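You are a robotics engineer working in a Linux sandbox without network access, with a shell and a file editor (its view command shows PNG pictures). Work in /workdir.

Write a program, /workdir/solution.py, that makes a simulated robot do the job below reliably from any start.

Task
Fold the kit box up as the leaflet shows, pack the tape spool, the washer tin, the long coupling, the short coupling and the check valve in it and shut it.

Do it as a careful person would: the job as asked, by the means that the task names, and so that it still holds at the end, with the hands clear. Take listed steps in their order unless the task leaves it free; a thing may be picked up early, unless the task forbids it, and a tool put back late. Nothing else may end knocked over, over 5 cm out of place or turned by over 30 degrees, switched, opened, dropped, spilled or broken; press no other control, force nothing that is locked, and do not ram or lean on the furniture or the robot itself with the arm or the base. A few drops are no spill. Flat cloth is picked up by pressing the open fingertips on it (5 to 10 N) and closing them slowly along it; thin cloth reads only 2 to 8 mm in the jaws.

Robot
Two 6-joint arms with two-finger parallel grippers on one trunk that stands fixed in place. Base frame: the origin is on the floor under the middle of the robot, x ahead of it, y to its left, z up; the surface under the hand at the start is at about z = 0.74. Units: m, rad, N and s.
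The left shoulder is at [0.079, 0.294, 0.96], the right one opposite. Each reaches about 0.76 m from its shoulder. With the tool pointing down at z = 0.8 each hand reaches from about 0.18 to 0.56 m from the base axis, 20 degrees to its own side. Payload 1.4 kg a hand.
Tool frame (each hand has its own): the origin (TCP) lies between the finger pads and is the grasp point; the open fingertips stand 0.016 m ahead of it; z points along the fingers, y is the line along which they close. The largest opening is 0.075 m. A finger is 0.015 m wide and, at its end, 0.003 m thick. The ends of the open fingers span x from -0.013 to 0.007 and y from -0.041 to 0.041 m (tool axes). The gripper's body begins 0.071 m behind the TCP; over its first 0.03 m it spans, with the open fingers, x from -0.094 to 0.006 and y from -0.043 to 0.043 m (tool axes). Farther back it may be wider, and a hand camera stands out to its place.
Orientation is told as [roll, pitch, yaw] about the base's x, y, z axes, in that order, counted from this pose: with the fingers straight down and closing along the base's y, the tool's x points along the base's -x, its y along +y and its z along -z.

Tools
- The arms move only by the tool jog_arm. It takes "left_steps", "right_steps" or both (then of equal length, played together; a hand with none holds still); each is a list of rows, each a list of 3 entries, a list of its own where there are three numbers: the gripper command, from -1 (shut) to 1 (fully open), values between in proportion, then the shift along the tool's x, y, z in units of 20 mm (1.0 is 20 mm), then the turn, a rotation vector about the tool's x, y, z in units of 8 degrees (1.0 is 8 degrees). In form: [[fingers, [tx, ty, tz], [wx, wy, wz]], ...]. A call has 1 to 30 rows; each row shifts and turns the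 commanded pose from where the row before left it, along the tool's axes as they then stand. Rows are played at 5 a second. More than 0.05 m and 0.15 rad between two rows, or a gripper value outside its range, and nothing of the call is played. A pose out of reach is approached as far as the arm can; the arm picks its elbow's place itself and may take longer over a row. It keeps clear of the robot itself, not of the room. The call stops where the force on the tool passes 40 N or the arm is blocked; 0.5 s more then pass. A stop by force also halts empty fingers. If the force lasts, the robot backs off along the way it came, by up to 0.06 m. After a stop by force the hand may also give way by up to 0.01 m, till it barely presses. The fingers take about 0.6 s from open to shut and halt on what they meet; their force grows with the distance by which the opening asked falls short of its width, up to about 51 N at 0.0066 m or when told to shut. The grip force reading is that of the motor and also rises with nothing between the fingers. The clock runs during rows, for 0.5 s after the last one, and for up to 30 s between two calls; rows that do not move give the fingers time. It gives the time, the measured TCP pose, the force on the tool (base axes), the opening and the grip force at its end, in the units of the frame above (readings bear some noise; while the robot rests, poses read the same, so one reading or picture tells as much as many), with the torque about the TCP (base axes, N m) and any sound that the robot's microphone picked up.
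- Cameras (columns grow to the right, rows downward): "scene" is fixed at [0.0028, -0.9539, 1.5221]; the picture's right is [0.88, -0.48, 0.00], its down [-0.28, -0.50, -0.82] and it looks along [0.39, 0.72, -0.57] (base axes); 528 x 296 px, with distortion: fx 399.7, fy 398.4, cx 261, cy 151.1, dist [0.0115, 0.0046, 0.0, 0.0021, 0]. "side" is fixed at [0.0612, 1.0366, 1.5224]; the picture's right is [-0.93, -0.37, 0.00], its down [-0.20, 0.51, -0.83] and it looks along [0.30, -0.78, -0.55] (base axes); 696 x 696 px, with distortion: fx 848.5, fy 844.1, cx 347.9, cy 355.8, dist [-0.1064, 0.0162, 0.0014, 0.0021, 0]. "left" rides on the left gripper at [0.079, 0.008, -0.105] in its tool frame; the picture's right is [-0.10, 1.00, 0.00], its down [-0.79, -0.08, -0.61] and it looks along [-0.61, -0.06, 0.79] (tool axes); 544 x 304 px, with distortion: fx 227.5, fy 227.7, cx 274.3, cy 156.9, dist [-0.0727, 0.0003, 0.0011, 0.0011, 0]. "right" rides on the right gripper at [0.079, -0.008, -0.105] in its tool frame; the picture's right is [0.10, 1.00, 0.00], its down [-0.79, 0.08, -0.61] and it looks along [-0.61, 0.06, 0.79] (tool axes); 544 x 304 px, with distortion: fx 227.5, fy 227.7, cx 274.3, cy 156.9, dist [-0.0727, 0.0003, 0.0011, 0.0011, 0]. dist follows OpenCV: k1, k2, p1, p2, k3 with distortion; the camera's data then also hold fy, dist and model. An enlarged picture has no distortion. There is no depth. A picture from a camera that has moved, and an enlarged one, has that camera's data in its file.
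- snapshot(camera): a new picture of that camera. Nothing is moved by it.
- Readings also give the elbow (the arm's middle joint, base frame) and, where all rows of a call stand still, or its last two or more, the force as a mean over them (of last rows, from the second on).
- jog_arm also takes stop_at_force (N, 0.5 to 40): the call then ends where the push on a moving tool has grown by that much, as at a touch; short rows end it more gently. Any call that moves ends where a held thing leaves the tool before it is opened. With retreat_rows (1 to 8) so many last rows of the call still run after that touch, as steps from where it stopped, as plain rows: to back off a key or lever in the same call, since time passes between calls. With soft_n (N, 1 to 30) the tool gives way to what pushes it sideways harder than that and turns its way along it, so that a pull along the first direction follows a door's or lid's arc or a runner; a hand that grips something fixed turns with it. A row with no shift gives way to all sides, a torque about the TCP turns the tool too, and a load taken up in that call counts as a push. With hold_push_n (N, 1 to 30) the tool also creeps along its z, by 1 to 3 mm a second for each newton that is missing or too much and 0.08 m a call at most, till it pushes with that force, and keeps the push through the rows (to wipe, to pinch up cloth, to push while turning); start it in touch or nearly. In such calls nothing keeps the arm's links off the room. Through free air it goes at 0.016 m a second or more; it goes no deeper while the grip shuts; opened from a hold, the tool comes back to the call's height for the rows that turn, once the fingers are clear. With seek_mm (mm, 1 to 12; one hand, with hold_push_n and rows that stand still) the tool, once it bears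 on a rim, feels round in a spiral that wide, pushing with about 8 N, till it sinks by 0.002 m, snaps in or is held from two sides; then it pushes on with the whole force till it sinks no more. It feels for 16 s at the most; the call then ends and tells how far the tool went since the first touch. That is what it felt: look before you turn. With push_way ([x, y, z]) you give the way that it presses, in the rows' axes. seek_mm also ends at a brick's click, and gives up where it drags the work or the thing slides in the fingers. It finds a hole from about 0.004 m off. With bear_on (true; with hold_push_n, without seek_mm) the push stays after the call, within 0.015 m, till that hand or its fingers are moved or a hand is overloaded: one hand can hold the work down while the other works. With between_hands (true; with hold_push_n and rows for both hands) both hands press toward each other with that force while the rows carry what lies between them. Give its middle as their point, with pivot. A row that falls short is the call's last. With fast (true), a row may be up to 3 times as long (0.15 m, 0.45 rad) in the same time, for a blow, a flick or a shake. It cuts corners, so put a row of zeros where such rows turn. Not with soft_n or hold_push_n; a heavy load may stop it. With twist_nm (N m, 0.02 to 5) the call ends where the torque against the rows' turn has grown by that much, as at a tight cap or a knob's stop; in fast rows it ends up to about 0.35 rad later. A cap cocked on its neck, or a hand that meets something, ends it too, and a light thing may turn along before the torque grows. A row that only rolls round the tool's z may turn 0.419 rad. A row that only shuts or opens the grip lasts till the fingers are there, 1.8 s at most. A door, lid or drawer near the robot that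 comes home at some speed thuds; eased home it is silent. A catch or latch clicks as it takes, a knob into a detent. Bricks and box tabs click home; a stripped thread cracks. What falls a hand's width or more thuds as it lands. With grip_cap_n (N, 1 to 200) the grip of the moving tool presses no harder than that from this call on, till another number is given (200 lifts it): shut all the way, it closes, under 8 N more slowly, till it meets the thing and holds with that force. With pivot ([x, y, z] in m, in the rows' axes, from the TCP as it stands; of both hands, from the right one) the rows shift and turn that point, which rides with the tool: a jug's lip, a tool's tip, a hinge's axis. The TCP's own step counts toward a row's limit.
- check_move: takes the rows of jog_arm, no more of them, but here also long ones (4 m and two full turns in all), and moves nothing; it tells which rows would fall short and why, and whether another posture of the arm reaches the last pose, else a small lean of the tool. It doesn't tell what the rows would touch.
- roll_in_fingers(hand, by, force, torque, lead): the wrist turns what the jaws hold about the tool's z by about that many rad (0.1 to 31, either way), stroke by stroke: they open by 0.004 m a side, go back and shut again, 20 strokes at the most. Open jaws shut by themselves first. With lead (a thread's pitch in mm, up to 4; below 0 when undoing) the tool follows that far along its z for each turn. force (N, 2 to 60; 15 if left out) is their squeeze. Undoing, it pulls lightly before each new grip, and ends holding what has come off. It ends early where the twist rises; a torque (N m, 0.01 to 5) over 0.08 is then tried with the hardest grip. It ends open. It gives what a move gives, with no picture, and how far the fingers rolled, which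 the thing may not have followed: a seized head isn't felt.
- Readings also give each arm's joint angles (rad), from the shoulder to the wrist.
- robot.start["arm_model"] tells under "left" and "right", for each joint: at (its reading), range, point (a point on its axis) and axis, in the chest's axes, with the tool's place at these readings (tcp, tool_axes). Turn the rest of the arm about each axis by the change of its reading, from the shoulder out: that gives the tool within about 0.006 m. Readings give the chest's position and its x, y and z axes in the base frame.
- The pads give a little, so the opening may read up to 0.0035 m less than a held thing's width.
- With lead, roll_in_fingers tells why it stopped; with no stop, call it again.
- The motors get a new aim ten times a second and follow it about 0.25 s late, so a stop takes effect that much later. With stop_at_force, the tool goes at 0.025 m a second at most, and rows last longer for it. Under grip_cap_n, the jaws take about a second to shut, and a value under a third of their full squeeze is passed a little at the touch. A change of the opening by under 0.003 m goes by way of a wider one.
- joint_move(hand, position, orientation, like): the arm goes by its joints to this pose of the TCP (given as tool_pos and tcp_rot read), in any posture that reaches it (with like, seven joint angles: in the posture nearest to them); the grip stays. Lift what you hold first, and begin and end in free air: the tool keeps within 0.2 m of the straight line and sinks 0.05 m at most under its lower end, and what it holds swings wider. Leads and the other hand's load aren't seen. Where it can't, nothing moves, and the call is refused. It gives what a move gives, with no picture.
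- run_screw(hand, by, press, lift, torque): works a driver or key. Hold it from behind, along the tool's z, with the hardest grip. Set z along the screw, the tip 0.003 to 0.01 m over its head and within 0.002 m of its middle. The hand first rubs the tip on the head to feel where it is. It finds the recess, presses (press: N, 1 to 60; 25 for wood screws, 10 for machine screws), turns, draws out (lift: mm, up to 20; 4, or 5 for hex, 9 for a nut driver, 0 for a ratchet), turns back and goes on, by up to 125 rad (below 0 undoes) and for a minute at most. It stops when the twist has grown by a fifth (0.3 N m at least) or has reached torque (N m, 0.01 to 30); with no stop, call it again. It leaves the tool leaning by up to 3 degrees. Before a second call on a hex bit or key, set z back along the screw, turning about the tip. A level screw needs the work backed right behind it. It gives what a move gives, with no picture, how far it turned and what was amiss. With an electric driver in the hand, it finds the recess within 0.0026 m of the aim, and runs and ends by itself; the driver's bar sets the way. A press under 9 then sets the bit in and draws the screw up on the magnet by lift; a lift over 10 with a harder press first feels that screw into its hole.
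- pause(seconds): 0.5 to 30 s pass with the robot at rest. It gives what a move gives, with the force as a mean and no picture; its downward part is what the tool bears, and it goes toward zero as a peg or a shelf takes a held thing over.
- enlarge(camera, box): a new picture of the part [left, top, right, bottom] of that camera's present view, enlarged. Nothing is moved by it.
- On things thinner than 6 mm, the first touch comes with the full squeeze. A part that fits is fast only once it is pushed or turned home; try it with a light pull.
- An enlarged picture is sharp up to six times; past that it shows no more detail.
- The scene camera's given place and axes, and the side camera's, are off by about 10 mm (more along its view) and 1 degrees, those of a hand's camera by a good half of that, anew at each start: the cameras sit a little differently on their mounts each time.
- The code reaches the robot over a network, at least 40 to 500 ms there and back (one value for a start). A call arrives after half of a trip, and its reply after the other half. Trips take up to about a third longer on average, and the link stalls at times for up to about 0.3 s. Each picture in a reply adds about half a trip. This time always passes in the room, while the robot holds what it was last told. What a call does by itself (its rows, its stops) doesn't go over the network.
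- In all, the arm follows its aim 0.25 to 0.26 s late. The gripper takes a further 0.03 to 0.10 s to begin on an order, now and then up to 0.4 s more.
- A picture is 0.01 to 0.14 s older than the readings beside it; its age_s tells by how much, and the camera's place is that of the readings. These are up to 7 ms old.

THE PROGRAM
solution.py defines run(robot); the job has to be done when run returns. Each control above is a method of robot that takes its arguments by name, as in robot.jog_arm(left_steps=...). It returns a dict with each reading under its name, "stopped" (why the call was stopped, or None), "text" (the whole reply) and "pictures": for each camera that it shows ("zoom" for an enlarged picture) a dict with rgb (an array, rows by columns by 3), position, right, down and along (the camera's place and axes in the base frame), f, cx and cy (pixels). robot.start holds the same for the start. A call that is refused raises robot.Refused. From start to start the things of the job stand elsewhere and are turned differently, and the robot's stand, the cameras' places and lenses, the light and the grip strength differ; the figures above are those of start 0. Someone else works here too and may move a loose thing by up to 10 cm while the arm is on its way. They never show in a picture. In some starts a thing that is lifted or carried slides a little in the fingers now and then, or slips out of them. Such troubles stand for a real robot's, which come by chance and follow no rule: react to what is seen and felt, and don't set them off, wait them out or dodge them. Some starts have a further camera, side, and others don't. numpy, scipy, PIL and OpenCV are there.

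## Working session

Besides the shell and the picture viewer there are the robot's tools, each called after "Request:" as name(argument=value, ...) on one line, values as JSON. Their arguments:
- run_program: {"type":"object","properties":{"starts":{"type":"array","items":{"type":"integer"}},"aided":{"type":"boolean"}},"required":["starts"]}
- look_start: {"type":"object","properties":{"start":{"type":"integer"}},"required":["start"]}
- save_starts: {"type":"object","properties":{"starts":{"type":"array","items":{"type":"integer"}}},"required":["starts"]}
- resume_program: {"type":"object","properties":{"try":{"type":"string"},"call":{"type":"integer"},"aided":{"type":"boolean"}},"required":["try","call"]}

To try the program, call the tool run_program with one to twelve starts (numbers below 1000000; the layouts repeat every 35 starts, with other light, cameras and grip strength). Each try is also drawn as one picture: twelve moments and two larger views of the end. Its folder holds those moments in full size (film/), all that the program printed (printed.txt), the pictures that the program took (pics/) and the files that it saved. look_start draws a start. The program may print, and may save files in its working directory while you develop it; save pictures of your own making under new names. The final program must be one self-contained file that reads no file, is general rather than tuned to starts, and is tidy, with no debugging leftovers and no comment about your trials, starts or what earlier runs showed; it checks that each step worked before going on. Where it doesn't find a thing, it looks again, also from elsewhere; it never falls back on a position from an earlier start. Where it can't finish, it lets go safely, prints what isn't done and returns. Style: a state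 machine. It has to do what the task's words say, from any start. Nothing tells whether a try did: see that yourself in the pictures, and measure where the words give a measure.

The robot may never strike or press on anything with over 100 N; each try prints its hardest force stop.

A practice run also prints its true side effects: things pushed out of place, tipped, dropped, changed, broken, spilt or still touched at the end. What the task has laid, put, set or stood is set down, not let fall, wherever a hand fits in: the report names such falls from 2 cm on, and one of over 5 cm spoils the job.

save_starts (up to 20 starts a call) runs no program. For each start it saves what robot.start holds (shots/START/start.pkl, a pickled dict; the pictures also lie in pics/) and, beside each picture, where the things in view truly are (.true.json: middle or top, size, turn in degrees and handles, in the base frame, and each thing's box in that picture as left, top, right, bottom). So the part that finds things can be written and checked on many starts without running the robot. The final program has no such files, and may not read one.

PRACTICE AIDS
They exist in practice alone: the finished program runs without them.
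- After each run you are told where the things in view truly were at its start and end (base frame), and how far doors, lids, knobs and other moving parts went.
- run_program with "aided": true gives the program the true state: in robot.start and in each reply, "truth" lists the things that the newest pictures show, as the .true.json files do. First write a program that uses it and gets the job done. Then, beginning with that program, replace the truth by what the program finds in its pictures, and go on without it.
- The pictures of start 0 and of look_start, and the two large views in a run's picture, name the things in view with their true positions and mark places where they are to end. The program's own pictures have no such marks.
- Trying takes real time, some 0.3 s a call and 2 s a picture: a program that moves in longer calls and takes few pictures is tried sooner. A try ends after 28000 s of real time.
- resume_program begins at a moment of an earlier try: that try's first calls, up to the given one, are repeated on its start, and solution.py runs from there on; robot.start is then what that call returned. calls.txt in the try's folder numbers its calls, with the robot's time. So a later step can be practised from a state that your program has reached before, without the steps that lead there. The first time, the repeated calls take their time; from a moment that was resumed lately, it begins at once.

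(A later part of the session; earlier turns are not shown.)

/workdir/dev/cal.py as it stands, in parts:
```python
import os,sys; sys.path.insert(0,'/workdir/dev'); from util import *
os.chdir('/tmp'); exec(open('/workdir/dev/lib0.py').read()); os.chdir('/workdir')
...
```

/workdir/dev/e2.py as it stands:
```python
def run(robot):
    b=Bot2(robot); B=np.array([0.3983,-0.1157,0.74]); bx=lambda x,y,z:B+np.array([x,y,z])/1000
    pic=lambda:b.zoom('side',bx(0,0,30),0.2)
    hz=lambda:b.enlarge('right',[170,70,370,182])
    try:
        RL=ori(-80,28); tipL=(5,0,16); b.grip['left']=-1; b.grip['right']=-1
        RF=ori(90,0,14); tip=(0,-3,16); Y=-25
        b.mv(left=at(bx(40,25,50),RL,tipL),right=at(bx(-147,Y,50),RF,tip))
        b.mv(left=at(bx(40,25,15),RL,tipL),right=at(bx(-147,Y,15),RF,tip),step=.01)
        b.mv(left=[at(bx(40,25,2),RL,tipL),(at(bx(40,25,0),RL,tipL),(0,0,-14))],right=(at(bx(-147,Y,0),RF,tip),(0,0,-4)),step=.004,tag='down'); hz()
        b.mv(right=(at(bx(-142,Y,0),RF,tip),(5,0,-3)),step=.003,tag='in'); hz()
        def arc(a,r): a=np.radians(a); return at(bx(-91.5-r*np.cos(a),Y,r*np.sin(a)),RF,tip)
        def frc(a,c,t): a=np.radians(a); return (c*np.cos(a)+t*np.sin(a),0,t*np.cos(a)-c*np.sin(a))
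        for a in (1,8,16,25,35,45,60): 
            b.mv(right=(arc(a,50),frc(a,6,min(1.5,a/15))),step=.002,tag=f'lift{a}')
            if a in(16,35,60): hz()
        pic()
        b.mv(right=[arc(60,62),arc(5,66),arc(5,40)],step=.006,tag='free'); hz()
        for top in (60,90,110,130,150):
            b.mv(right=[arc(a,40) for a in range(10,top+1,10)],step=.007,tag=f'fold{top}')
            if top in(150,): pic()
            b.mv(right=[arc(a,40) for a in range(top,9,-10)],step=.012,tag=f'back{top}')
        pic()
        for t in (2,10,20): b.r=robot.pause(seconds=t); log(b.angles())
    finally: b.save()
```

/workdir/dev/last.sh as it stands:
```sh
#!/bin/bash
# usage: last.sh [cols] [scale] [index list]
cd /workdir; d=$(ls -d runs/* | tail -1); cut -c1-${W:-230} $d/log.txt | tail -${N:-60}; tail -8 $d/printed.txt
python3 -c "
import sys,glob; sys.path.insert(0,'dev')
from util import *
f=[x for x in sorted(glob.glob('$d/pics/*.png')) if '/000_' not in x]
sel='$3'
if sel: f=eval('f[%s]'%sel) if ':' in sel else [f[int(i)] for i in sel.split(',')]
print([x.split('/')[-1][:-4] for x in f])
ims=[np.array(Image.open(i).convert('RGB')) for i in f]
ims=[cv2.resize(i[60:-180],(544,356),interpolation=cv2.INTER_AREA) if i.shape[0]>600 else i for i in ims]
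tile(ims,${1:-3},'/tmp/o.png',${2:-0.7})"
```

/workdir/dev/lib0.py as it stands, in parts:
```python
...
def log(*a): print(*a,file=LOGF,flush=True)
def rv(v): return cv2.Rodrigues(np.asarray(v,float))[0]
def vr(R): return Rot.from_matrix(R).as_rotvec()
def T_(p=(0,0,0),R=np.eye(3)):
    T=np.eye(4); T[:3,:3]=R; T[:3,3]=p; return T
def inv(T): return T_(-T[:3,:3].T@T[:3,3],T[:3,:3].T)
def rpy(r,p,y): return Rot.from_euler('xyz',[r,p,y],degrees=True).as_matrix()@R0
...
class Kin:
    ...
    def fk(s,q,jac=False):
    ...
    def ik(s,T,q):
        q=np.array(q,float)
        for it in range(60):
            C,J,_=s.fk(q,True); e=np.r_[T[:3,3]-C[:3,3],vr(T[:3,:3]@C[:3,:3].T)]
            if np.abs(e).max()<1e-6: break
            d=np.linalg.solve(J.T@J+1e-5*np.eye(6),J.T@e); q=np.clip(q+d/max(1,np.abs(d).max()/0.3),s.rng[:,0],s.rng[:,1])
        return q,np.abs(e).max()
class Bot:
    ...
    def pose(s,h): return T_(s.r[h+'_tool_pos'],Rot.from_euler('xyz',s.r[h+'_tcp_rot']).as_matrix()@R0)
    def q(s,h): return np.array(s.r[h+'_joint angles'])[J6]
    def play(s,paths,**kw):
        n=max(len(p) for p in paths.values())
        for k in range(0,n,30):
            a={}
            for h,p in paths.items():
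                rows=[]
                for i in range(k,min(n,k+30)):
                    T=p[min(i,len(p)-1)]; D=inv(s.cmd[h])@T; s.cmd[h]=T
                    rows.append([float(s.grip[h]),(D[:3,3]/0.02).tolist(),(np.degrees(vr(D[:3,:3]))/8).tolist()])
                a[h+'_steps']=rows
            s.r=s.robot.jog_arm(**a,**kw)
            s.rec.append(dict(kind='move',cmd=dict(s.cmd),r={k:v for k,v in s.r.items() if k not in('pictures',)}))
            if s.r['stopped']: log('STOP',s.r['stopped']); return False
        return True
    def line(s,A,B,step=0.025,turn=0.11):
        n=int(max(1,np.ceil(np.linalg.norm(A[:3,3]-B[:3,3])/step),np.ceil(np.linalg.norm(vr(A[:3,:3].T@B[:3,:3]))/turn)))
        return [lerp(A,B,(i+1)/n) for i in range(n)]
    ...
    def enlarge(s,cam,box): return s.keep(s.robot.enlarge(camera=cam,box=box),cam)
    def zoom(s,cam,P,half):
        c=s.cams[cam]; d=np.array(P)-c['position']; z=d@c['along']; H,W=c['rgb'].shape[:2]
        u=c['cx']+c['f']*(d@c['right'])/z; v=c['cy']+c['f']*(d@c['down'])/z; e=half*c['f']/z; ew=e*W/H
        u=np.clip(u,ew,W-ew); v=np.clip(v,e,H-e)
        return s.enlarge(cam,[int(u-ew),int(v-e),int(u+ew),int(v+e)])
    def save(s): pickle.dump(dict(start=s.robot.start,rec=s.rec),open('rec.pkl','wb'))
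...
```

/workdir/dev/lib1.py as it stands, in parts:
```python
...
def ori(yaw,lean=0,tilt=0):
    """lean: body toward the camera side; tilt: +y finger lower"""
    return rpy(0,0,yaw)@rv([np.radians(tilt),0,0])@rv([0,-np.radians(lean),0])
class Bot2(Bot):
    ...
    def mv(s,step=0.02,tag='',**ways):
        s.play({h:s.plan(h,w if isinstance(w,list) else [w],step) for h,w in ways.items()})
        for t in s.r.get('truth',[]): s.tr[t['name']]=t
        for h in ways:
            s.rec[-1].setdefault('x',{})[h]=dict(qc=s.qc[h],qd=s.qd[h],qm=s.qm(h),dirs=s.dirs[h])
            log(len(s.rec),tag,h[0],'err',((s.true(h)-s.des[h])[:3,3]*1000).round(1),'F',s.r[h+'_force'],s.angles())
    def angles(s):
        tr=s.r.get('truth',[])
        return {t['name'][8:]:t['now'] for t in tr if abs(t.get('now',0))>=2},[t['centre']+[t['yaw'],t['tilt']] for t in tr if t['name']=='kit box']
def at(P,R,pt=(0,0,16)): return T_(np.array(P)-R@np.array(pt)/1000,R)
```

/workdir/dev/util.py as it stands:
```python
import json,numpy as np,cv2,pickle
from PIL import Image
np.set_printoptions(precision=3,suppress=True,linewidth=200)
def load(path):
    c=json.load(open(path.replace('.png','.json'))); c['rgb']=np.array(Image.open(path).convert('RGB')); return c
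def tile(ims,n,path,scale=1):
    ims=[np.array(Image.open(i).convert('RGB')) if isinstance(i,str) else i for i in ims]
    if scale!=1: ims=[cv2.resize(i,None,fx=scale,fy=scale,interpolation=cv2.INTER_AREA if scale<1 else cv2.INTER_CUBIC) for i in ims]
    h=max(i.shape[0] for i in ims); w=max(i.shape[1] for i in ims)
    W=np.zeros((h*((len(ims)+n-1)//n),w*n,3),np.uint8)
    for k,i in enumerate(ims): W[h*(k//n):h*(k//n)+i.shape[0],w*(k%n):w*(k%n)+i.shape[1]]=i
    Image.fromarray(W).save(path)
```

```bash
cd /workdir
cat > dev/hand.py <<'EOF'
import numpy as np, itertools
from scipy.spatial import ConvexHull, cKDTree
def _box(x,y,z): return np.array(list(itertools.product(x,y,z)),float)
def _cyl(c,r,z): return np.array([(c+r*np.cos(a),r*np.sin(a),zz) for a in np.arange(0,6.28,.4) for zz in z])
def hulls(w):
    H={}
    for s in(1,-1):
        f=lambda L:np.array([(x,s*(w/2+y),z) for x0,x1,t,z in L for x in(x0,x1) for y in(0,t)],float)
        H['tip%d'%s]=f([(-9,6,3,16),(-24,6,7,-8)]); H['mid%d'%s]=f([(-24,6,7,-8),(-55,6,17,-42)]); H['root%d'%s]=f([(-55,6,17,-42),(-94,6,23,-62),(-94,6,23,-71)])
    H['rail']=_box((-84,-3),(-43,43),(-90,-71)); H['motor']=_cyl(-44,29,(-90,-195)); H['plug']=_box((-92,-70),(-15,15),(-118,-90))
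    H['stalk']=np.r_[_box((-15,),(-5,5),(-133,-123)),_box((79,),(-10,10),(-120,-110))]; H['cam']=_box((69,102),(-20,20),(-130,-97))
    return H
def surf(V,step=3.):
    P=[]
    for a,b,c in V[ConvexHull(V).simplices]:
        n=int(max(np.linalg.norm(a-b),np.linalg.norm(a-c),np.linalg.norm(b-c))/step)+1
        P+=[a+(b-a)*i/n+(c-a)*j/n for i in range(n+1) for j in range(n+1-i)]
    P=np.array(P); return P[np.unique((P/step*1.3).round(),axis=0,return_index=True)[1]]
_C={}
def cloud(w,step=3.):
    if (w,step) not in _C:
        H=hulls(w); S=[surf(v,step) for v in H.values()]
        P=np.vstack(S)/1000; _C[w,step]=P,np.repeat(list(H),[len(s) for s in S]),cKDTree(P)
    return _C[w,step]
def gap(A,wa,B,wb):
    Pa,na,ta=cloud(wa); Pb,nb,_=cloud(wb,6.); M=np.linalg.inv(A)@B
    d,i=ta.query(Pb@M[:3,:3].T+M[:3,3],distance_upper_bound=.07); j=d.argmin()
    return (round(d[j]*1000,1),str(na[i[j]]),str(nb[j])) if np.isfinite(d[j]) else (70.,'','')
EOF
cat > dev/e3.py <<'EOF'
def run(robot):
    b=Bot2(robot); out=[]
    def probe(h,poses,tag):
        cur=b.cmd[h]; rows=[]
        for T in poses:
            D=inv(cur)@T; cur=T; rows.append([float(b.grip[h]),(D[:3,3]/0.02).tolist(),(np.degrees(vr(D[:3,:3]))/8).tolist()])
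        r=robot.check_move(**{h+'_steps':rows}); out.append(dict(tag=tag,poses=poses,text=r['text'],other=b.pose('left'),oq=b.q('left'),w=dict(b.grip)))
    try:
        b.mv(right=T_([0.33,-0.3,0.95],ori(50)),left=T_([0.33,0.3,0.95],ori(-30)))
        for y in(-0.1,0.):
          for R in (ori(90),ori(90,0,14),ori(30),ori(120)):
            for z in (.76,.82): probe('right',[T_([0.34-.007*i,y,z],R) for i in range(30)],'plate')
        for g,RL in ((-1,ori(-90,30)),(-1,ori(0,0,-30)),(-1,ori(-90,0)),(1,ori(-90,30)),(1,ori(0,0,-45))):
            b.grip['left']=b.grip['right']=g
            b.mv(left=T_([0.36,0.03,0.85],RL))
            for R in (ori(90,30),ori(90,0),ori(0,0,30),ori(0,0,0),ori(0,0,50)):
                for dx in (0,-.06,-.1): probe('right',[T_([0.36+dx,-0.24+.01*i,.85],R) for i in range(30)],'hand')
    finally: b.save(); pickle.dump(out,open('probe.pkl','wb'))
EOF
cat dev/lib0.py dev/lib1.py dev/e3.py > solution.py
cat > /tmp/p.py <<'EOF'
import sys,glob,re; sys.path.insert(0,'/workdir/dev')
from cal import *; from hand import *
d=sorted(glob.glob('runs/*/probe.pkl'))[-1]
res=[]
for o in pickle.load(open(d,'rb')):
    m=re.search(r'row (\d+): (.*?); short by ([\d.]+) m and ([\d.]+)',o['text'])
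    wl=37.5*(o['w']['left']+1)
    if not m:
        res.append(('free',min(gap(o['other'],wl,T,wl) for T in o['poses'][10::3])[0]) if o['tag']=='hand' else o['text'][:40]); continue
    i=int(m[1])-1; T=o['poses'][i]; T0=o['poses'][max(i-1,0)]
    if o['tag']=='plate':
        P=cloud(75.)[0]@T[:3,:3].T+T[:3,3]; print(T[:3,3],m[2][:40],m[3],[P[(P[:,2]>a)&(P[:,2]<a+.02),0].min(initial=9).round(3).item() for a in np.arange(.8,.93,.02)])
    else: res.append((m[2][-9:],gap(o['other'],wl,T0,wl)[0],)+gap(o['other'],wl,T,wl))
for i in range(0,len(res),3): print(str(res[i:i+3]).replace("'","").replace('np.float64',''))
EOF
```

```text
(no output)
```

Request:
run_program(starts=[13], aided=true)

```text
start 13: the program ran to its end; ended at 72 s after 97 calls; force stops 0; side effects: none; picture: runs/010_start13/film.png
truly, at the start (base frame, m): kit box middle [0.398, -0.116, 0.741], turned 0.0 degrees; tape spool middle [0.275, 0.282, 0.748], turned 92.0 degrees; kit box inside top [0.398, -0.114, 0.743], turned 0.0 degrees; washer tin middle [0.341, 0.249, 0.75], turned -176.0 degrees; long coupling middle [0.299, -0.309, 0.761], turned 121.0 degrees; short coupling middle [0.243, -0.447, 0.754], turned 141.0 degrees; check valve middle [0.304, -0.366, 0.752], turned -172.0 degrees; kit box left front ear middle [0.28, -0.217, 0.741], turned to 0.0 degrees (shut 90.0, open 0.0); kit box inner wall middle [0.397, -0.275, 0.741], turned to 0.0 degrees (shut 90.0, open 0.0); kit box wall top middle [0.397, -0.247, 0.741], turned to 0.0 degrees (shut 90.0, open 0.0); kit box front wall middle [0.397, -0.218, 0.741], turned to 0.0 degrees (shut 90.0, open 0.0); kit box left side middle [0.281, -0.115, 0.741], turned to -0.0 degrees (shut 90.0, open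 0.0); kit box right front ear middle [0.515, -0.219, 0.741], turned to -0.0 degrees (shut 90.0, open 0.0); kit box lid flap middle [0.4, 0.176, 0.741], turned to 0.0 degrees (shut 90.0, open 0.0); kit box right side middle [0.515, -0.116, 0.742], turned to -0.0 degrees (shut 90.0, open 0.0); kit box left back ear middle [0.282, -0.013, 0.741], turned to 0.0 degrees (shut 90.0, open 0.0)
truly, at the end (base frame, m): kit box middle [0.398, -0.116, 0.741], turned 0.0 degrees; tape spool middle [0.275, 0.282, 0.748], turned 92.0 degrees; kit box inside top [0.398, -0.114, 0.743], turned 0.0 degrees; washer tin middle [0.341, 0.249, 0.75], turned -176.0 degrees; long coupling middle [0.299, -0.309, 0.761], turned 121.0 degrees; short coupling middle [0.243, -0.447, 0.754], turned 141.0 degrees; check valve middle [0.304, -0.366, 0.752], turned -172.0 degrees; kit box back wall middle [0.399, -0.013, 0.741], turned to -0.0 degrees (shut 90.0, open 0.0); kit box right side middle [0.515, -0.116, 0.742], turned to -0.0 degrees (shut 90.0, open 0.0); kit box right back ear middle [0.516, -0.014, 0.742], turned to 0.0 degrees (shut 90.0, open 0.0); kit box front wall middle [0.397, -0.218, 0.741], turned to 0.0 degrees (shut 90.0, open 0.0); kit box lid middle [0.399, 0.084, 0.741], turned to 0.0 degrees (shut 90.0, open 0.0); kit box left side middle [0.281, -0.115, 0.741], turned to -0.0 degrees (shut 90.0, open 0.0); kit box right lid wing middle [0.506, 0.086, 0.741], turned to 0.0 degrees (shut 90.0, open 0.0); kit box left back ear middle [0.282, -0.013, 0.741], turned to 0.0 degrees (shut 90.0, open 0.0); kit box right front ear middle [0.515, -0.219, 0.741], turned to -0.0 degrees (shut 90.0, open 0.0)
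truly, parts that move: kit box left front ear turns from 90 (shut) to 0 (open) degrees: 0 at the start, 0 to 0 on the way, 0 at the end; kit box inner wall turns from 90 (shut) to 0 (open) degrees: 0 at the start, 0 to 0 on the way, 0 at the end; kit box wall top turns from 90 (shut) to 0 (open) degrees: 0 at the start, 0 to 0 on the way, 0 at the end; kit box front wall turns from 90 (shut) to 0 (open) degrees: 0 at the start, 0 to 0 on the way, 0 at the end; kit box left side turns from 90 (shut) to 0 (open) degrees: -0 at the start, -0 to -0 on the way, -0 at the end; kit box right front ear turns from 90 (shut) to 0 (open) degrees: -0 at the start, -0 to -0 on the way, -0 at the end; kit box lid flap turns from 90 (shut) to 0 (open) degrees: 0 at the start, 0 to 0 on the way, 0 at the end; kit box right side turns from 90 (shut) to 0 (open) degrees: -0 at the start, -0 to -0 on the way, -0 at the end
```

```bash
cd /workdir && python3 /tmp/p.py
```

```text
[ 0.221 -0.1    0.76 ] the arm would meet the robot's body 0.007 [0.161, 0.161, 0.178, 0.192, 0.192, 0.192, 0.192]
[ 0.214 -0.1    0.82 ] the arm would meet the robot's body 0.007 [0.171, 0.166, 0.16, 0.154, 0.154, 0.171, 0.185]
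[ 0.235 -0.1    0.76 ] the arm would meet the robot's body 0.007 [0.159, 0.172, 0.181, 0.175, 0.17, 0.165, 0.16]
[ 0.235 -0.1    0.82 ] the arm would meet the robot's body 0.003 [0.188, 0.176, 0.165, 0.159, 0.172, 0.181, 0.175]
[ 0.193 -0.1    0.76 ] the arm would meet the robot's body 0.01 [0.158, 0.158, 0.095, 0.095, 0.095, 0.202, 0.202]
[ 0.193 -0.1    0.82 ] the arm would meet the robot's body 0.004 [0.166, 0.164, 0.161, 0.158, 0.158, 0.095, 0.095]
[ 0.256 -0.1    0.76 ] the arm would meet the robot's body 0.009 [0.16, 0.157, 0.177, 0.198, 0.205, 0.205, 0.205]
[ 0.235 -0.1    0.82 ] the arm would meet the robot's body 0.006 [0.189, 0.177, 0.163, 0.139, 0.136, 0.156, 0.177]
[0.221 0.    0.76 ] the arm would meet the robot's body 0.007 [0.161, 0.161, 0.178, 0.192, 0.192, 0.192, 0.192]
[0.214 0.    0.82 ] the arm would meet the robot's body 0.006 [0.171, 0.166, 0.16, 0.154, 0.154, 0.171, 0.185]
[0.235 0.    0.76 ] the arm would meet the robot's body 0.008 [0.159, 0.172, 0.181, 0.175, 0.17, 0.165, 0.16]
[0.228 0.    0.82 ] the arm would meet the robot's body 0.011 [0.181, 0.169, 0.158, 0.152, 0.165, 0.174, 0.168]
[0.193 0.    0.76 ] the arm would meet the robot's body 0.009 [0.158, 0.158, 0.095, 0.095, 0.095, 0.202, 0.202]
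[0.193 0.    0.82 ] the arm would meet the robot's body 0.005 [0.166, 0.164, 0.161, 0.158, 0.158, 0.095, 0.095]
[0.256 0.    0.76 ] the arm would meet the robot's body 0.009 [0.16, 0.157, 0.177, 0.198, 0.205, 0.205, 0.205]
[0.235 0.    0.82 ] the arm would meet the robot's body 0.006 [0.189, 0.177, 0.163, 0.139, 0.136, 0.156, 0.177]
[(other arm, (0.3), (0.2), rail, root1), (other arm, (0.5), (0.3), rail, rail), (other arm, (14.3), (13.8), rail, rail)]
[(other arm, (12.7), (3.0), root-1, plug), (other arm, (25.1), (16.5), rail, plug), (other arm, (15.7), (14.7), rail, rail)]
[(other arm, (41.4), (33.2), root1, motor), (other arm, (61.1), (52.5), root-1, motor), (other arm, 70.0, (68.9), root-1, motor)]
[(other arm, (9.2), (0.9), root1, rail), (other arm, (9.0), (0.9), root-1, rail), (other arm, (26.0), (17.5), root-1, rail)]
[(other arm, (21.7), (12.3), root1, motor), (other arm, (36.6), (26.6), root-1, motor), (other arm, (54.4), (45.5), root-1, motor)]
[(other arm, (2.4), (0.4), stalk, root1), (other arm, (0.4), (0.2), cam, root-1), (other arm, (5.9), (15.4), cam, rail)]
[(other arm, (32.6), (22.8), cam, root1), (other arm, (0.4), (0.3), cam, rail), (other arm, (0.8), (0.9), cam, rail)]
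[(other arm, (24.0), (24.0), motor, motor), (other arm, (53.1), (53.1), motor, motor), (other arm, (28.3), (19.7), cam, motor)]
[(other arm, (62.4), (52.4), rail, rail), (other arm, (28.7), (18.7), cam, rail), (other arm, (0.4), (0.2), cam, rail)]
[(other arm, (0.7), (0.7), stalk, motor), (other arm, (1.6), (1.6), cam, motor), (other arm, (2.0), (2.0), cam, motor)]
[(other arm, (0.7), (0.5), plug, root1), (other arm, (0.5), (0.7), rail, root-1), (other arm, (13.5), (13.0), rail, rail)]
[(other arm, (40.9), (30.9), root-1, root1), (other arm, (17.9), (11.1), root-1, rail), (other arm, (13.8), (13.4), rail, rail)]
[(other arm, (63.6), (55.2), plug, motor), (other arm, (65.1), (56.5), plug, motor), (other arm, (59.7), (52.5), plug, motor)]
[(other arm, (23.3), (13.3), root1, rail), (other arm, (52.0), (42.0), root-1, rail), (other arm, (22.1), (12.1), root-1, rail)]
[(other arm, (28.2), (28.2), plug, motor), (other arm, (20.4), (20.4), plug, motor), (other arm, (30.3), (30.3), rail, motor)]
[(other arm, (0.2), (0.2), rail, rail), (other arm, (0.3), (0.3), motor, root-1), (free, (0.2))]
[(other arm, (11.2), (2.4), rail, plug), (other arm, (17.5), (7.6), root-1, plug), (other arm, (0.2), (0.2), root-1, root-1)]
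[(other arm, (35.8), (27.2), root1, motor), (other arm, (60.1), (51.8), root-1, motor), (other arm, (64.8), (56.1), root-1, motor)]
[(other arm, (0.6), (0.3), root1, rail), (other arm, (2.0), (0.4), root-1, rail), (other arm, (19.2), (10.7), root-1, root1)]
[(other arm, (14.5), (5.5), root1, motor), (other arm, (34.8), (25.1), root-1, motor), (other arm, (21.7), (11.9), root-1, motor)]
[(other arm, (4.1), (0.2), cam, root1), (other arm, (0.6), (0.3), stalk, rail), (other arm, (21.4), (18.8), cam, cam)]
[(other arm, (15.9), (15.9), root-1, root-1), (other arm, (0.5), (0.1), stalk, root-1), (other arm, (3.1), (12.7), cam, root-1)]
[(other arm, (6.8), (6.8), motor, motor), (other arm, (30.2), (30.2), motor, motor), (other arm, (33.9), (33.9), cam, rail)]
[(other arm, (17.6), (7.9), root-1, root1), (other arm, (5.0), (0.4), cam, root1), (other arm, (0.3), (0.1), cam, root1)]
[(other arm, (0.3), (0.3), motor, motor), (other arm, (0.2), (0.2), stalk, motor), (other arm, (0.6), (0.6), cam, motor)]
```

```bash
cd /workdir
python3 - <<'EOF'
s=open('dev/lib0.py').read()
s=s.replace("if s.r['stopped']: log('STOP',s.r['stopped']); return False","if s.r['stopped'] or 'out of reach' in s.r['text']: log('STOP',s.r['stopped'],[l for l in s.r['text'].split('\\n') if 'reach' in l]); raise Halt")
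s=s.replace("J6=[","class Halt(Exception): pass\nJ6=[")
open('dev/lib0.py','w').write(s)
s=open('dev/e2.py').read()
s=s.replace("ori(90,0,14)","ori(82,0,11)").replace("    finally","    except Halt: pass\n    finally").replace("        b.mv(left=at(bx(40,25,50)","        b.mv(right=at(bx(-130,Y,90),RF,tip))\n        b.mv(left=at(bx(40,25,50)")
open('dev/e2.py','w').write(s)
EOF
cat dev/lib0.py dev/lib1.py dev/e2.py > solution.py
```

```text
(no output)
```

Request:
run_program(starts=[13], aided=true)

```text
start 13: the program ran to its end; ended at 58 s after 25 calls; force stops 0; side effects: kit box is still touched; picture: runs/011_start13/film.png
truly, at the start (base frame, m): kit box middle [0.398, -0.116, 0.741], turned 0.0 degrees; tape spool middle [0.275, 0.282, 0.748], turned 92.0 degrees; kit box inside top [0.398, -0.114, 0.743], turned 0.0 degrees; washer tin middle [0.341, 0.249, 0.75], turned -176.0 degrees; long coupling middle [0.299, -0.309, 0.761], turned 121.0 degrees; short coupling middle [0.243, -0.447, 0.754], turned 141.0 degrees; check valve middle [0.304, -0.366, 0.752], turned -172.0 degrees; kit box left front ear middle [0.28, -0.217, 0.741], turned to 0.0 degrees (shut 90.0, open 0.0); kit box inner wall middle [0.397, -0.275, 0.741], turned to 0.0 degrees (shut 90.0, open 0.0); kit box wall top middle [0.397, -0.247, 0.741], turned to 0.0 degrees (shut 90.0, open 0.0); kit box front wall middle [0.397, -0.218, 0.741], turned to 0.0 degrees (shut 90.0, open 0.0); kit box left side middle [0.281, -0.115, 0.741], turned to -0.0 degrees (shut 90.0, open 0.0); kit box right front ear middle [0.515, -0.219, 0.741], turned to -0.0 degrees (shut 90.0, open 0.0); kit box lid flap middle [0.4, 0.176, 0.741], turned to 0.0 degrees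 (shut 90.0, open 0.0); kit box right side middle [0.515, -0.116, 0.742], turned to -0.0 degrees (shut 90.0, open 0.0); kit box left back ear middle [0.282, -0.013, 0.741], turned to 0.0 degrees (shut 90.0, open 0.0)
truly, at the end (base frame, m): kit box middle [0.399, -0.116, 0.741], turned 0.0 degrees; tape spool middle [0.275, 0.282, 0.748], turned 92.0 degrees; kit box inside top [0.399, -0.114, 0.743], turned 0.0 degrees; washer tin middle [0.341, 0.249, 0.75], turned -176.0 degrees; long coupling middle [0.299, -0.309, 0.761], turned 121.0 degrees; short coupling middle [0.243, -0.447, 0.754], turned 141.0 degrees; check valve middle [0.304, -0.366, 0.752], turned -172.0 degrees; kit box left side middle [0.281, -0.116, 0.742], turned to 1.2 degrees (shut 90.0, open 0.0); kit box back wall middle [0.399, -0.014, 0.741], turned to 0.1 degrees (shut 90.0, open 0.0); kit box right side middle [0.516, -0.116, 0.741], turned to 0.1 degrees (shut 90.0, open 0.0); kit box left front ear middle [0.281, -0.218, 0.742], turned to -0.0 degrees (shut 90.0, open 0.0); kit box right back ear middle [0.516, -0.015, 0.742], turned to 0.1 degrees (shut 90.0, open 0.0); kit box front wall middle [0.398, -0.218, 0.742], turned to -0.0 degrees (shut 90.0, open 0.0); kit box left back ear middle [0.282, -0.014, 0.742], turned to 0.0 degrees (shut 90.0, open 0.0); kit box wall top middle [0.398, -0.247, 0.742], turned to -0.0 degrees (shut 90.0, open 0.0); kit box right front ear middle [0.515, -0.219, 0.742], turned to -0.0 degrees (shut 90.0, open 0.0)
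truly, parts that move: kit box left front ear turns from 90 (shut) to 0 (open) degrees: 0 at the start, 0 to 0 on the way, -0 at the end; kit box inner wall turns from 90 (shut) to 0 (open) degrees: 0 at the start, 0 to 0 on the way, 0 at the end; kit box wall top turns from 90 (shut) to 0 (open) degrees: 0 at the start, 0 to 0 on the way, -0 at the end; kit box front wall turns from 90 (shut) to 0 (open) degrees: 0 at the start, 0 to 0 on the way, -0 at the end; kit box left side turns from 90 (shut) to 0 (open) degrees: -0 at the start, -0 to 2.2 on the way, 1.2 at the end; kit box right front ear turns from 90 (shut) to 0 (open) degrees: -0 at the start, -0 to -0 on the way, -0 at the end; kit box lid flap turns from 90 (shut) to 0 (open) degrees: 0 at the start, 0 to 0 on the way, 0 at the end; kit box right side turns from 90 (shut) to 0 (open) degrees: -0 at the start, -0 to 0.1 on the way, 0.1 at the end
```

```bash
/workdir/dev/last.sh 3 0.8 :9
```

```text
1  r err [-0.   0.6  0.5] F [0.7, -0.3, 2.1] ({}, [[0.398, -0.116, 0.741, 0.0, 0]])
2  l err [0.3 1.7 0.6] F [-7.0, 5.2, 1.1] ({}, [[0.398, -0.116, 0.741, 0.0, 0]])
2  r err [-0.6 -0.  -0.8] F [1.2, -1.6, 2.8] ({}, [[0.398, -0.116, 0.741, 0.0, 0]])
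3  l err [-2.4  3.  -0.7] F [1.0, 0.0, 2.6] ({}, [[0.398, -0.116, 0.741, 0.0, 0]])
3  r err [-2.2 -1.   0.2] F [-0.2, -0.2, 3.0] ({}, [[0.398, -0.116, 0.741, 0.0, 0]])
4 down l err [-3.5  4.9 -1.7] F [0.9, 1.2, 19.9] ({}, [[0.398, -0.116, 0.741, 0.0, 0]])
4 down r err [-4.6 -4.  -0. ] F [-1.8, -1.0, 9.2] ({}, [[0.398, -0.116, 0.741, 0.0, 0]])
6 in r err [-0.9 -3.6  0.4] F [-6.6, -3.3, 6.6] ({}, [[0.398, -0.116, 0.741, 0.0, 0]])
8 lift1 r err [ 0.8 -3.   0.7] F [-4.7, -1.0, -3.5] ({}, [[0.398, -0.116, 0.741, 0.0, 0]])
9 lift8 r err [ 0.7 -2.9 -3.2] F [-5.2, 1.4, -5.7] ({'left side': 2.2}, [[0.398, -0.116, 0.741, 0.0, 0]])
10 lift16 r err [21.8 11.9  4.6] F [0.1, 1.6, -3.5] ({}, [[0.398, -0.116, 0.741, 0.0, 0]])
12 lift25 r err [24.5 14.7  3.4] F [-0.7, 0.5, -3.8] ({}, [[0.398, -0.116, 0.741, 0.0, 0]])
13 lift35 r err [21.8 11.5  3.5] F [-1.1, 2.2, -4.1] ({}, [[0.398, -0.116, 0.741, 0.0, 0]])
15 lift45 r err [19.   8.8  1.1] F [-0.2, 1.0, -4.3] ({}, [[0.398, -0.116, 0.741, 0.0, 0]])
16 lift60 r err [15.4  7.  -1. ] F [0.0, 0.4, -3.0] ({}, [[0.398, -0.116, 0.741, 0.0, 0]])
19 free r err [-0.6 -0.6  1.4] F [-3.7, -2.0, 2.2] ({}, [[0.399, -0.116, 0.741, 0.0, 0]])
21 fold60 r err [-1.  -0.9 -1.7] F [-0.1, 0.7, -4.1] ({}, [[0.399, -0.116, 0.741, 0.0, 0]])
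22 back60 r err [-1.7 -0.7  1.1] F [0.4, 0.2, 2.7] ({}, [[0.399, -0.116, 0.741, 0.0, 0]])
23 fold90 r err [-0.6  0.3  1.9] F [-3.2, -3.4, 1.0] ({}, [[0.399, -0.116, 0.741, 0.0, 0]])
24 back90 r err [-0.9  0.1  1.7] F [0.7, -1.0, 4.0] ({}, [[0.399, -0.116, 0.741, 0.0, 0]])
STOP None ['right hand out of reach, approached as far as the arm can: row 12 (row 12: the arm would meet the other arm; short by 0.014 m and 0.035 rad)']
['007_zoom', '010_zoom', '015_zoom', '019_zoom', '023_zoom', '024_zoom', '027_zoom']
```

```bash
cd /workdir && cat > dev/e2.py <<'EOF'
def run(robot):
    b=Bot2(robot); B=np.array([0.3983,-0.1157,0.74]); bx=lambda x,y,z:B+np.array([x,y,z])/1000
    pic=lambda:b.zoom('side',bx(0,0,30),0.2)
    hz=lambda:b.enlarge('right',[190,70,390,182])
    ang=lambda n='left side':b.tr['kit box '+n]['now']
    try:
        RL=ori(-80,30); tipL=(5,0,16); b.grip['left']=-1; W=30; b.grip['right']=W/37.5-1
        RF=ori(90,8,10); tip=(5,W/2,16); Y=-35
        b.mv(right=at(bx(-130,Y,90),RF,tip))
        b.mv(left=at(bx(50,25,50),RL,tipL),right=at(bx(-147,Y,50),RF,tip))
        b.mv(left=at(bx(50,25,15),RL,tipL),step=.01)
        b.mv(left=[at(bx(50,25,2),RL,tipL),(at(bx(50,25,0),RL,tipL),(0,0,-18))],step=.004)
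        def arc(a,r): a=np.radians(a); return at(bx(-91.5-r*np.cos(a),Y,r*np.sin(a)),RF,tip)
        def frc(a,c,t): a=np.radians(a); return (c*np.cos(a)+t*np.sin(a),0,t*np.cos(a)-c*np.sin(a))
        for c,st in ((6,.003),(9,.003),(12,.005)):
            b.mv(right=[at(bx(-147,Y,40),RF,tip),at(bx(-147,Y,12),RF,tip)],step=.01)
            b.mv(right=(at(bx(-147,Y,0),RF,tip),(0,0,-3)),step=.004,tag='down')
            b.mv(right=(at(bx(-142,Y,0),RF,tip),(c,0,-3)),step=.002,tag='in'); hz()
            for A in ((1,3,6,10,15),(20,25,30),(35,40,45)):
                b.mv(right=[(arc(a,50),frc(a,c,min(2,a/5))) for a in A],step=st,tag=f'lift{A[-1]}')
                if ang()<5: break
                hz()
            if ang()>20: break
        else: return
        b.mv(right=[arc(45,64),arc(4,66)],step=.006,tag='free'); hz()
        b.mv(right=arc(4,40),step=.006)
        for top in (60,90,110,130,150):
            b.mv(right=[arc(a,42) for a in range(10,top+1,10)],step=.007,tag=f'fold{top}')
            if top in(150,): pic()
            b.mv(right=[arc(a,42) for a in range(top,9,-10)],step=.012,tag=f'back{top}')
        for t in (2,10,20): b.r=robot.pause(seconds=t); log(b.angles())
    except Halt: pass
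    finally: b.save()
EOF
cat dev/lib0.py dev/lib1.py dev/e2.py > solution.py
```

```text
(no output)
```

Request:
run_program(starts=[13], aided=true)

```text
start 13: the program ran to its end; ended at 50 s after 21 calls; force stops 0; side effects: kit box is still touched; picture: runs/012_start13/film.png
truly, at the start (base frame, m): kit box middle [0.398, -0.116, 0.741], turned 0.0 degrees; tape spool middle [0.275, 0.282, 0.748], turned 92.0 degrees; kit box inside top [0.398, -0.114, 0.743], turned 0.0 degrees; washer tin middle [0.341, 0.249, 0.75], turned -176.0 degrees; long coupling middle [0.299, -0.309, 0.761], turned 121.0 degrees; short coupling middle [0.243, -0.447, 0.754], turned 141.0 degrees; check valve middle [0.304, -0.366, 0.752], turned -172.0 degrees; kit box left front ear middle [0.28, -0.217, 0.741], turned to 0.0 degrees (shut 90.0, open 0.0); kit box inner wall middle [0.397, -0.275, 0.741], turned to 0.0 degrees (shut 90.0, open 0.0); kit box wall top middle [0.397, -0.247, 0.741], turned to 0.0 degrees (shut 90.0, open 0.0); kit box front wall middle [0.397, -0.218, 0.741], turned to 0.0 degrees (shut 90.0, open 0.0); kit box left side middle [0.281, -0.115, 0.741], turned to -0.0 degrees (shut 90.0, open 0.0); kit box right front ear middle [0.515, -0.219, 0.741], turned to -0.0 degrees (shut 90.0, open 0.0); kit box lid flap middle [0.4, 0.176, 0.741], turned to 0.0 degrees (shut 90.0, open 0.0); kit box right side middle [0.515, -0.116, 0.742], turned to -0.0 degrees (shut 90.0, open 0.0); kit box left back ear middle [0.282, -0.013, 0.741], turned to 0.0 degrees (shut 90.0, open 0.0)
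truly, at the end (base frame, m): kit box middle [0.407, -0.121, 0.741], turned 4.0 degrees; tape spool middle [0.275, 0.282, 0.748], turned 92.0 degrees; kit box inside top [0.407, -0.119, 0.743], turned 4.0 degrees; washer tin middle [0.341, 0.249, 0.75], turned -176.0 degrees; long coupling middle [0.299, -0.309, 0.761], turned 121.0 degrees; short coupling middle [0.243, -0.447, 0.754], turned 141.0 degrees; check valve middle [0.304, -0.366, 0.752], turned -172.0 degrees; kit box left side middle [0.29, -0.129, 0.742], turned to 0.1 degrees (shut 90.0, open 0.0); kit box right side middle [0.524, -0.113, 0.742], turned to 0.1 degrees (shut 90.0, open 0.0); kit box back wall middle [0.401, -0.019, 0.741], turned to 0.1 degrees (shut 90.0, open 0.0); kit box right back ear middle [0.517, -0.012, 0.742], turned to 0.1 degrees (shut 90.0, open 0.0); kit box left back ear middle [0.284, -0.027, 0.742], turned to 0.2 degrees (shut 90.0, open 0.0); kit box left front ear middle [0.297, -0.231, 0.742], turned to 0.0 degrees (shut 90.0, open 0.0); kit box front wall middle [0.414, -0.223, 0.742], turned to 0.2 degrees (shut 90.0, open 0.0); kit box right front ear middle [0.531, -0.216, 0.742], turned to -0.0 degrees (shut 90.0, open 0.0); kit box wall top middle [0.416, -0.252, 0.742], turned to -0.0 degrees (shut 90.0, open 0.0)
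truly, parts that move: kit box left front ear turns from 90 (shut) to 0 (open) degrees: 0 at the start, 0 to 0 on the way, 0 at the end; kit box inner wall turns from 90 (shut) to 0 (open) degrees: 0 at the start, 0 to 0 on the way, 0 at the end; kit box wall top turns from 90 (shut) to 0 (open) degrees: 0 at the start, 0 to 0 on the way, -0 at the end; kit box front wall turns from 90 (shut) to 0 (open) degrees: 0 at the start, 0 to 0.2 on the way, 0.2 at the end; kit box left side turns from 90 (shut) to 0 (open) degrees: -0 at the start, -0 to 7.8 on the way, 0.1 at the end; kit box right front ear turns from 90 (shut) to 0 (open) degrees: -0 at the start, -0 to -0 on the way, -0 at the end; kit box lid flap turns from 90 (shut) to 0 (open) degrees: 0 at the start, 0 to 0 on the way, 0 at the end; kit box right side turns from 90 (shut) to 0 (open) degrees: -0 at the start, -0 to 0.1 on the way, 0.1 at the end
```

```bash
/workdir/dev/last.sh 3 0.8 :9
```

```text
1  r err [-1.5  0.6 -0.2] F [0.7, -0.5, 2.3] ({}, [[0.398, -0.116, 0.741, 0.0, 0]])
2  l err [ 0.1  2.2 -0.2] F [-8.0, 5.8, 1.0] ({}, [[0.398, -0.116, 0.741, 0.0, 0]])
2  r err [-1.   0.2 -1.2] F [1.2, -1.6, 2.8] ({}, [[0.398, -0.116, 0.741, 0.0, 0]])
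3  l err [-2.3  2.5 -0.1] F [1.2, 0.0, 2.6] ({}, [[0.398, -0.116, 0.741, 0.0, 0]])
4  l err [-2.4  7.6 -3.8] F [-0.5, -0.7, 21.9] ({}, [[0.398, -0.116, 0.741, 0.0, 0]])
5  r err [-2.3 -1.  -0.6] F [0.3, 0.4, 2.5] ({}, [[0.398, -0.116, 0.741, 0.0, 0]])
6 down r err [-6.4 -4.2 -0.6] F [-2.1, -1.2, 8.6] ({}, [[0.398, -0.116, 0.741, 0.0, 0]])
7 in r err [ 0.5 -3.3  0. ] F [-6.1, -0.6, 3.7] ({}, [[0.398, -0.116, 0.741, 0.0, 0]])
9 lift15 r err [28.9 15.1 11.9] F [-0.1, 0.9, -2.2] ({}, [[0.398, -0.116, 0.741, 0.0, 0]])
10  r err [ 3.2 -3.8 -0.5] F [0.1, 0.3, 3.1] ({}, [[0.398, -0.116, 0.741, 0.0, 0]])
11 down r err [-2.2 -6.7 -0.3] F [-0.8, -1.2, 8.9] ({}, [[0.398, -0.116, 0.741, 0.0, 0]])
12 in r err [ 1.9 -8.2  0.4] F [-11.5, -4.0, 7.3] ({}, [[0.398, -0.116, 0.741, 0.0, 0]])
14 lift15 r err [ 2.6 -9.5 -4.5] F [-6.4, -1.1, -6.8] ({'left side': 7.8}, [[0.4, -0.116, 0.741, 0.0, 0]])
16 lift30 r err [41.5 17.7 13.4] F [-0.5, 1.2, -5.0] ({}, [[0.4, -0.116, 0.741, 0.0, 0]])
17  r err [ 3.6 -5.4  0.7] F [0.7, -0.8, 3.3] ({}, [[0.4, -0.116, 0.741, 0.0, 0]])
18 down r err [-2.7 -7.7 -0.6] F [-0.4, -1.0, 10.2] ({}, [[0.4, -0.116, 0.741, 0.0, 0]])
19 in r err [ 5.8 -7.   1.7] F [-10.8, -3.9, 3.6] ({}, [[0.401, -0.117, 0.741, 1.0, 0]])
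21 lift15 r err [62.4 26.2 26. ] F [0.3, 1.4, -3.8] ({}, [[0.407, -0.121, 0.741, 4.0, 0]])
['011_zoom', '018_zoom', '020_zoom', '027_zoom']
```

```bash
cd /workdir
cat > dev/lib1.py <<'EOF'
KP=np.array([80,80,80,10,10,10.])
CAL=dict(left=np.array([21,0,7,-27,43,-51])/1000,right=np.array([-27,19,-13,34,-10.5,60])/1000)
def grav(k,q):
    T,J,P=k.fk(q,True); A=J[3:].T
    ms=[(1,1.4,(P[1]+P[2])/2),(2,1.0,(P[2]+P[3])/2),(3,0.45,(P[3]+P[4])/2),(4,0.4,P[5]),(5,0.7,(T@[-0.04,0,-0.095,1])[:3])]
    return np.array([sum(A[i]@np.cross(c-P[i],[0,0,-9.81*m]) for l,m,c in ms if l>=i) for i in range(6)])
def ori(yaw,lean=0,tilt=0):
    """lean: body toward the camera side; tilt: +y finger lower"""
    return rpy(0,0,yaw)@rv([np.radians(tilt),0,0])@rv([0,-np.radians(lean),0])
class W:
    """waypoint: tool point pt (mm) at P, orientation R, force F exerted at fp (mm), opening w (mm)"""
    def __init__(s,P,R,pt=(0,0,16),F=(0,0,0),fp=None,w=None,M=(0,0,0)):
        s.T=T_(np.array(P)-R@np.array(pt)/1000,R); s.w=w
        s.F=np.r_[F,np.cross(R@np.array(pt if fp is None else fp)/1000,F)+M]
class Bot2(Bot):
    def __init__(s,robot):
        super().__init__(robot); s.qc={h:s.qm(h) for h in s.kin}; s.qd=dict(s.qc); s.dirs={h:np.zeros(6) for h in s.kin}
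        s.des={h:s.true(h) for h in s.kin}; s.tr={}; s.F={h:np.zeros(6) for h in s.kin}; s.w={h:s.r[h+'_opening']*1000 for h in s.kin}
    def qm(s,h): return s.kin[h].ik(s.pose(h),s.q(h))[0]
    def off(s,h,q): return CAL[h]+np.array([0,0,0,.012,0,0])*grav(s.kin[h],q)
    def true(s,h): q=s.qm(h); return s.kin[h].fk(q+s.off(h,q))
    def point(s,h,pt): return (s.true(h)@np.r_[np.array(pt)/1000,1])[:3]
    def plan(s,h,way,step=0.02,turn=None):
        k=s.kin[h]; out=[]; cur=s.cmd[h]; qd=s.qd[h]; first=True; F0=s.F[h]
        for w in way:
            L=s.line(s.des[h],w.T,step,turn or min(.1,step*8))
            if w.w is not None: s.w[h]=w.w
            for i,P in enumerate(L):
                o=s.off(h,qd); q,e=k.ik(P,qd+o)
                if e>2e-3: log('UNREACHABLE',h,P[:3,3],e,q); raise Halt
                q=q-o; d=np.where(np.abs(q-qd)>3e-4,np.sign(q-qd),s.dirs[h]); s.dirs[h]=d
                J=k.fk(q,True)[1]; Fi=F0+(w.F-F0)*(i+1)/len(L); g=grav(k,q)
                fr=((np.array([6,6.5,6.5,19,17,12])+np.array([0,2.1,2.3,3,3,0])*np.abs(g-J.T@Fi))*d+np.array([0,-.42,0,-3,0,0])*g)/1000
                for qc in ([qd+fr+J.T@F0/KP] if first else [])+[q+fr+J.T@Fi/KP]:
                    C=k.fk(qc); out+=[(T,s.w[h]) for T in s.line(cur,C,0.045,0.14)]; cur=C; s.qc[h]=qc
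                first=False; qd=q
            s.des[h]=w.T; F0=w.F
        s.qd[h]=qd; s.F[h]=F0; return out+[out[-1]]
    def play(s,paths,**kw):
        n=max(len(p) for p in paths.values())
        for k in range(0,n,30):
            a={}
            for h,p in paths.items():
                rows=[]
                for i in range(k,min(n,k+30)):
                    T,w=p[min(i,len(p)-1)]; D=inv(s.cmd[h])@T; s.cmd[h]=T
                    rows.append([float(np.clip(w/37.5-1,-1,1)),(D[:3,3]/0.02).tolist(),(np.degrees(vr(D[:3,:3]))/8).tolist()])
                a[h+'_steps']=rows
            s.r=s.robot.jog_arm(**a,**kw)
            s.rec.append(dict(kind='move',cmd=dict(s.cmd),r={k:v for k,v in s.r.items() if k not in('pictures',)}))
            x=[l for l in s.r['text'].split('\n') if not l.startswith(('left_','right_','chest','clock')) and 'allow a turn' not in l]
            if x: log('   TEXT',x)
            if s.r['stopped'] or 'out of reach' in s.r['text']: raise Halt
    def mv(s,step=0.02,tag='',turn=None,cap=None,**ways):
        s.play({h:s.plan(h,w if isinstance(w,list) else [w],step,turn) for h,w in ways.items()},**({'grip_cap_n':cap} if cap else {}))
        for t in s.r.get('truth',[]): s.tr[t['name']]=t
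        for h in ways:
            s.rec[-1].setdefault('x',{})[h]=dict(qc=s.qc[h],qd=s.qd[h],qm=s.qm(h),dirs=s.dirs[h])
            T=s.true(h)
            if tag: log(len(s.rec),tag,h[0],'err',((T-s.des[h])[:3,3]*1000).round(1),np.degrees(vr(T[:3,:3]@s.des[h][:3,:3].T)).round(1),'F',s.r[h+'_force'],'w',round(s.r[h+'_opening']*1000,1),s.r[h+'_gripper_force'],*s.angles())
    def angles(s):
        tr=s.r.get('truth',[])
        return ' '.join(f"{t['name'][8:]}={t['now']}" for t in tr if abs(t.get('now',0))>=1),[t['centre']+[t['yaw'],t['tilt']] for t in tr if t['name']=='kit box']
EOF
cat > dev/e2.py <<'EOF'
def run(robot):
    b=Bot2(robot); B=np.array([0.3983,-0.1157,0.74]); bx=lambda x,y,z:B+np.array([x,y,z])/1000
    pic=lambda:b.zoom('side',bx(0,0,30),0.2)
    hz=lambda:b.enlarge('right',[150,50,400,190])
    ang=lambda n='left side':b.tr['kit box '+n]['now']
    try:
        Y=-30; d=8; w=64; X=91.5-d; R=ori(90,0,-2.6); tb=lambda w:(-1.5,w/2,16)
        b.mv(right=W(bx(X,Y,50),R,tb(w),w=w))
        b.mv(right=W(bx(X,Y,12),R,tb(w)),step=.01,tag='hover')
        b.mv(right=[W(bx(X,Y,3),R,tb(w)),W(bx(X,Y,1),R,tb(w),F=(0,0,-8),fp=(0,15,16)),W(bx(X,Y,1),R,tb(w),F=(0,0,-16),fp=(0,15,16))],step=.004,tag='press'); hz()
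        b.mv(right=[W(bx(X,Y,1),R,tb(51+d),F=(0,0,-16),fp=(0,15,16),w=0)]*5,cap=8,tag='squeeze'); hz()
        def st(t):
            a=np.radians(t); ww=d*np.cos(a)+np.sqrt(51**2-(d*np.sin(a))**2)
            return W(bx(X,Y,1+3*np.sin(a)),ori(90,0,t),tb(ww),F=(0,0,-16),M=(0,-.13,0))
        for A in ((0,5,10),(15,20,25),(30,35,40),(45,50)):
            b.mv(right=[st(t) for t in A],turn=.045,tag=f'tilt{A[-1]}'); hz()
        pic()
        x=st(50); x.w=70; b.mv(right=[x]*3,tag='open'); hz()
        for t in (2,10): b.r=robot.pause(seconds=t); log(b.angles())
        b.mv(right=[W(bx(X,Y,10),ori(90,0,t),tb(70)) for t in (50,40,30,20,10,0)],tag='back')
        X=88; R=ori(90,0,5)
        b.mv(right=[W(bx(X,Y,8),R,tb(60),w=60),W(bx(X,Y,1),R,tb(60),F=(0,0,-14))],step=.004,tag='press')
        b.mv(right=[W(bx(X,Y,1),R,tb(w),F=(0,0,-14),w=w) for w in range(56,-1,-4)],cap=12,tag='close'); hz()
        for t in (0,15,30,45):
            b.mv(right=[W(bx(91.5,Y,8),ori(90),w=0)]*3,cap=25)
            arc=lambda t:W(bx(91.5,Y,1.5),ori(90,0,t),(0,0,23),F=(0,0,-4))
            b.mv(right=[arc(a) for a in range(0,t+1,5)],turn=.06,tag=f'over{t}')
            b.mv(right=[W(bx(91.5,Y,12),ori(90,0,a),w=30) for a in range(t,-1,-5)]*1+[W(bx(91.5,Y,12),ori(90),w=60)]*3,tag='free')
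        for t in (2,10,20): b.r=robot.pause(seconds=t); log(b.angles())
        pic()
    except Halt: pass
    finally: b.save()
EOF
cat dev/lib0.py dev/lib1.py dev/e2.py > solution.py
```

```text
(no output)
```

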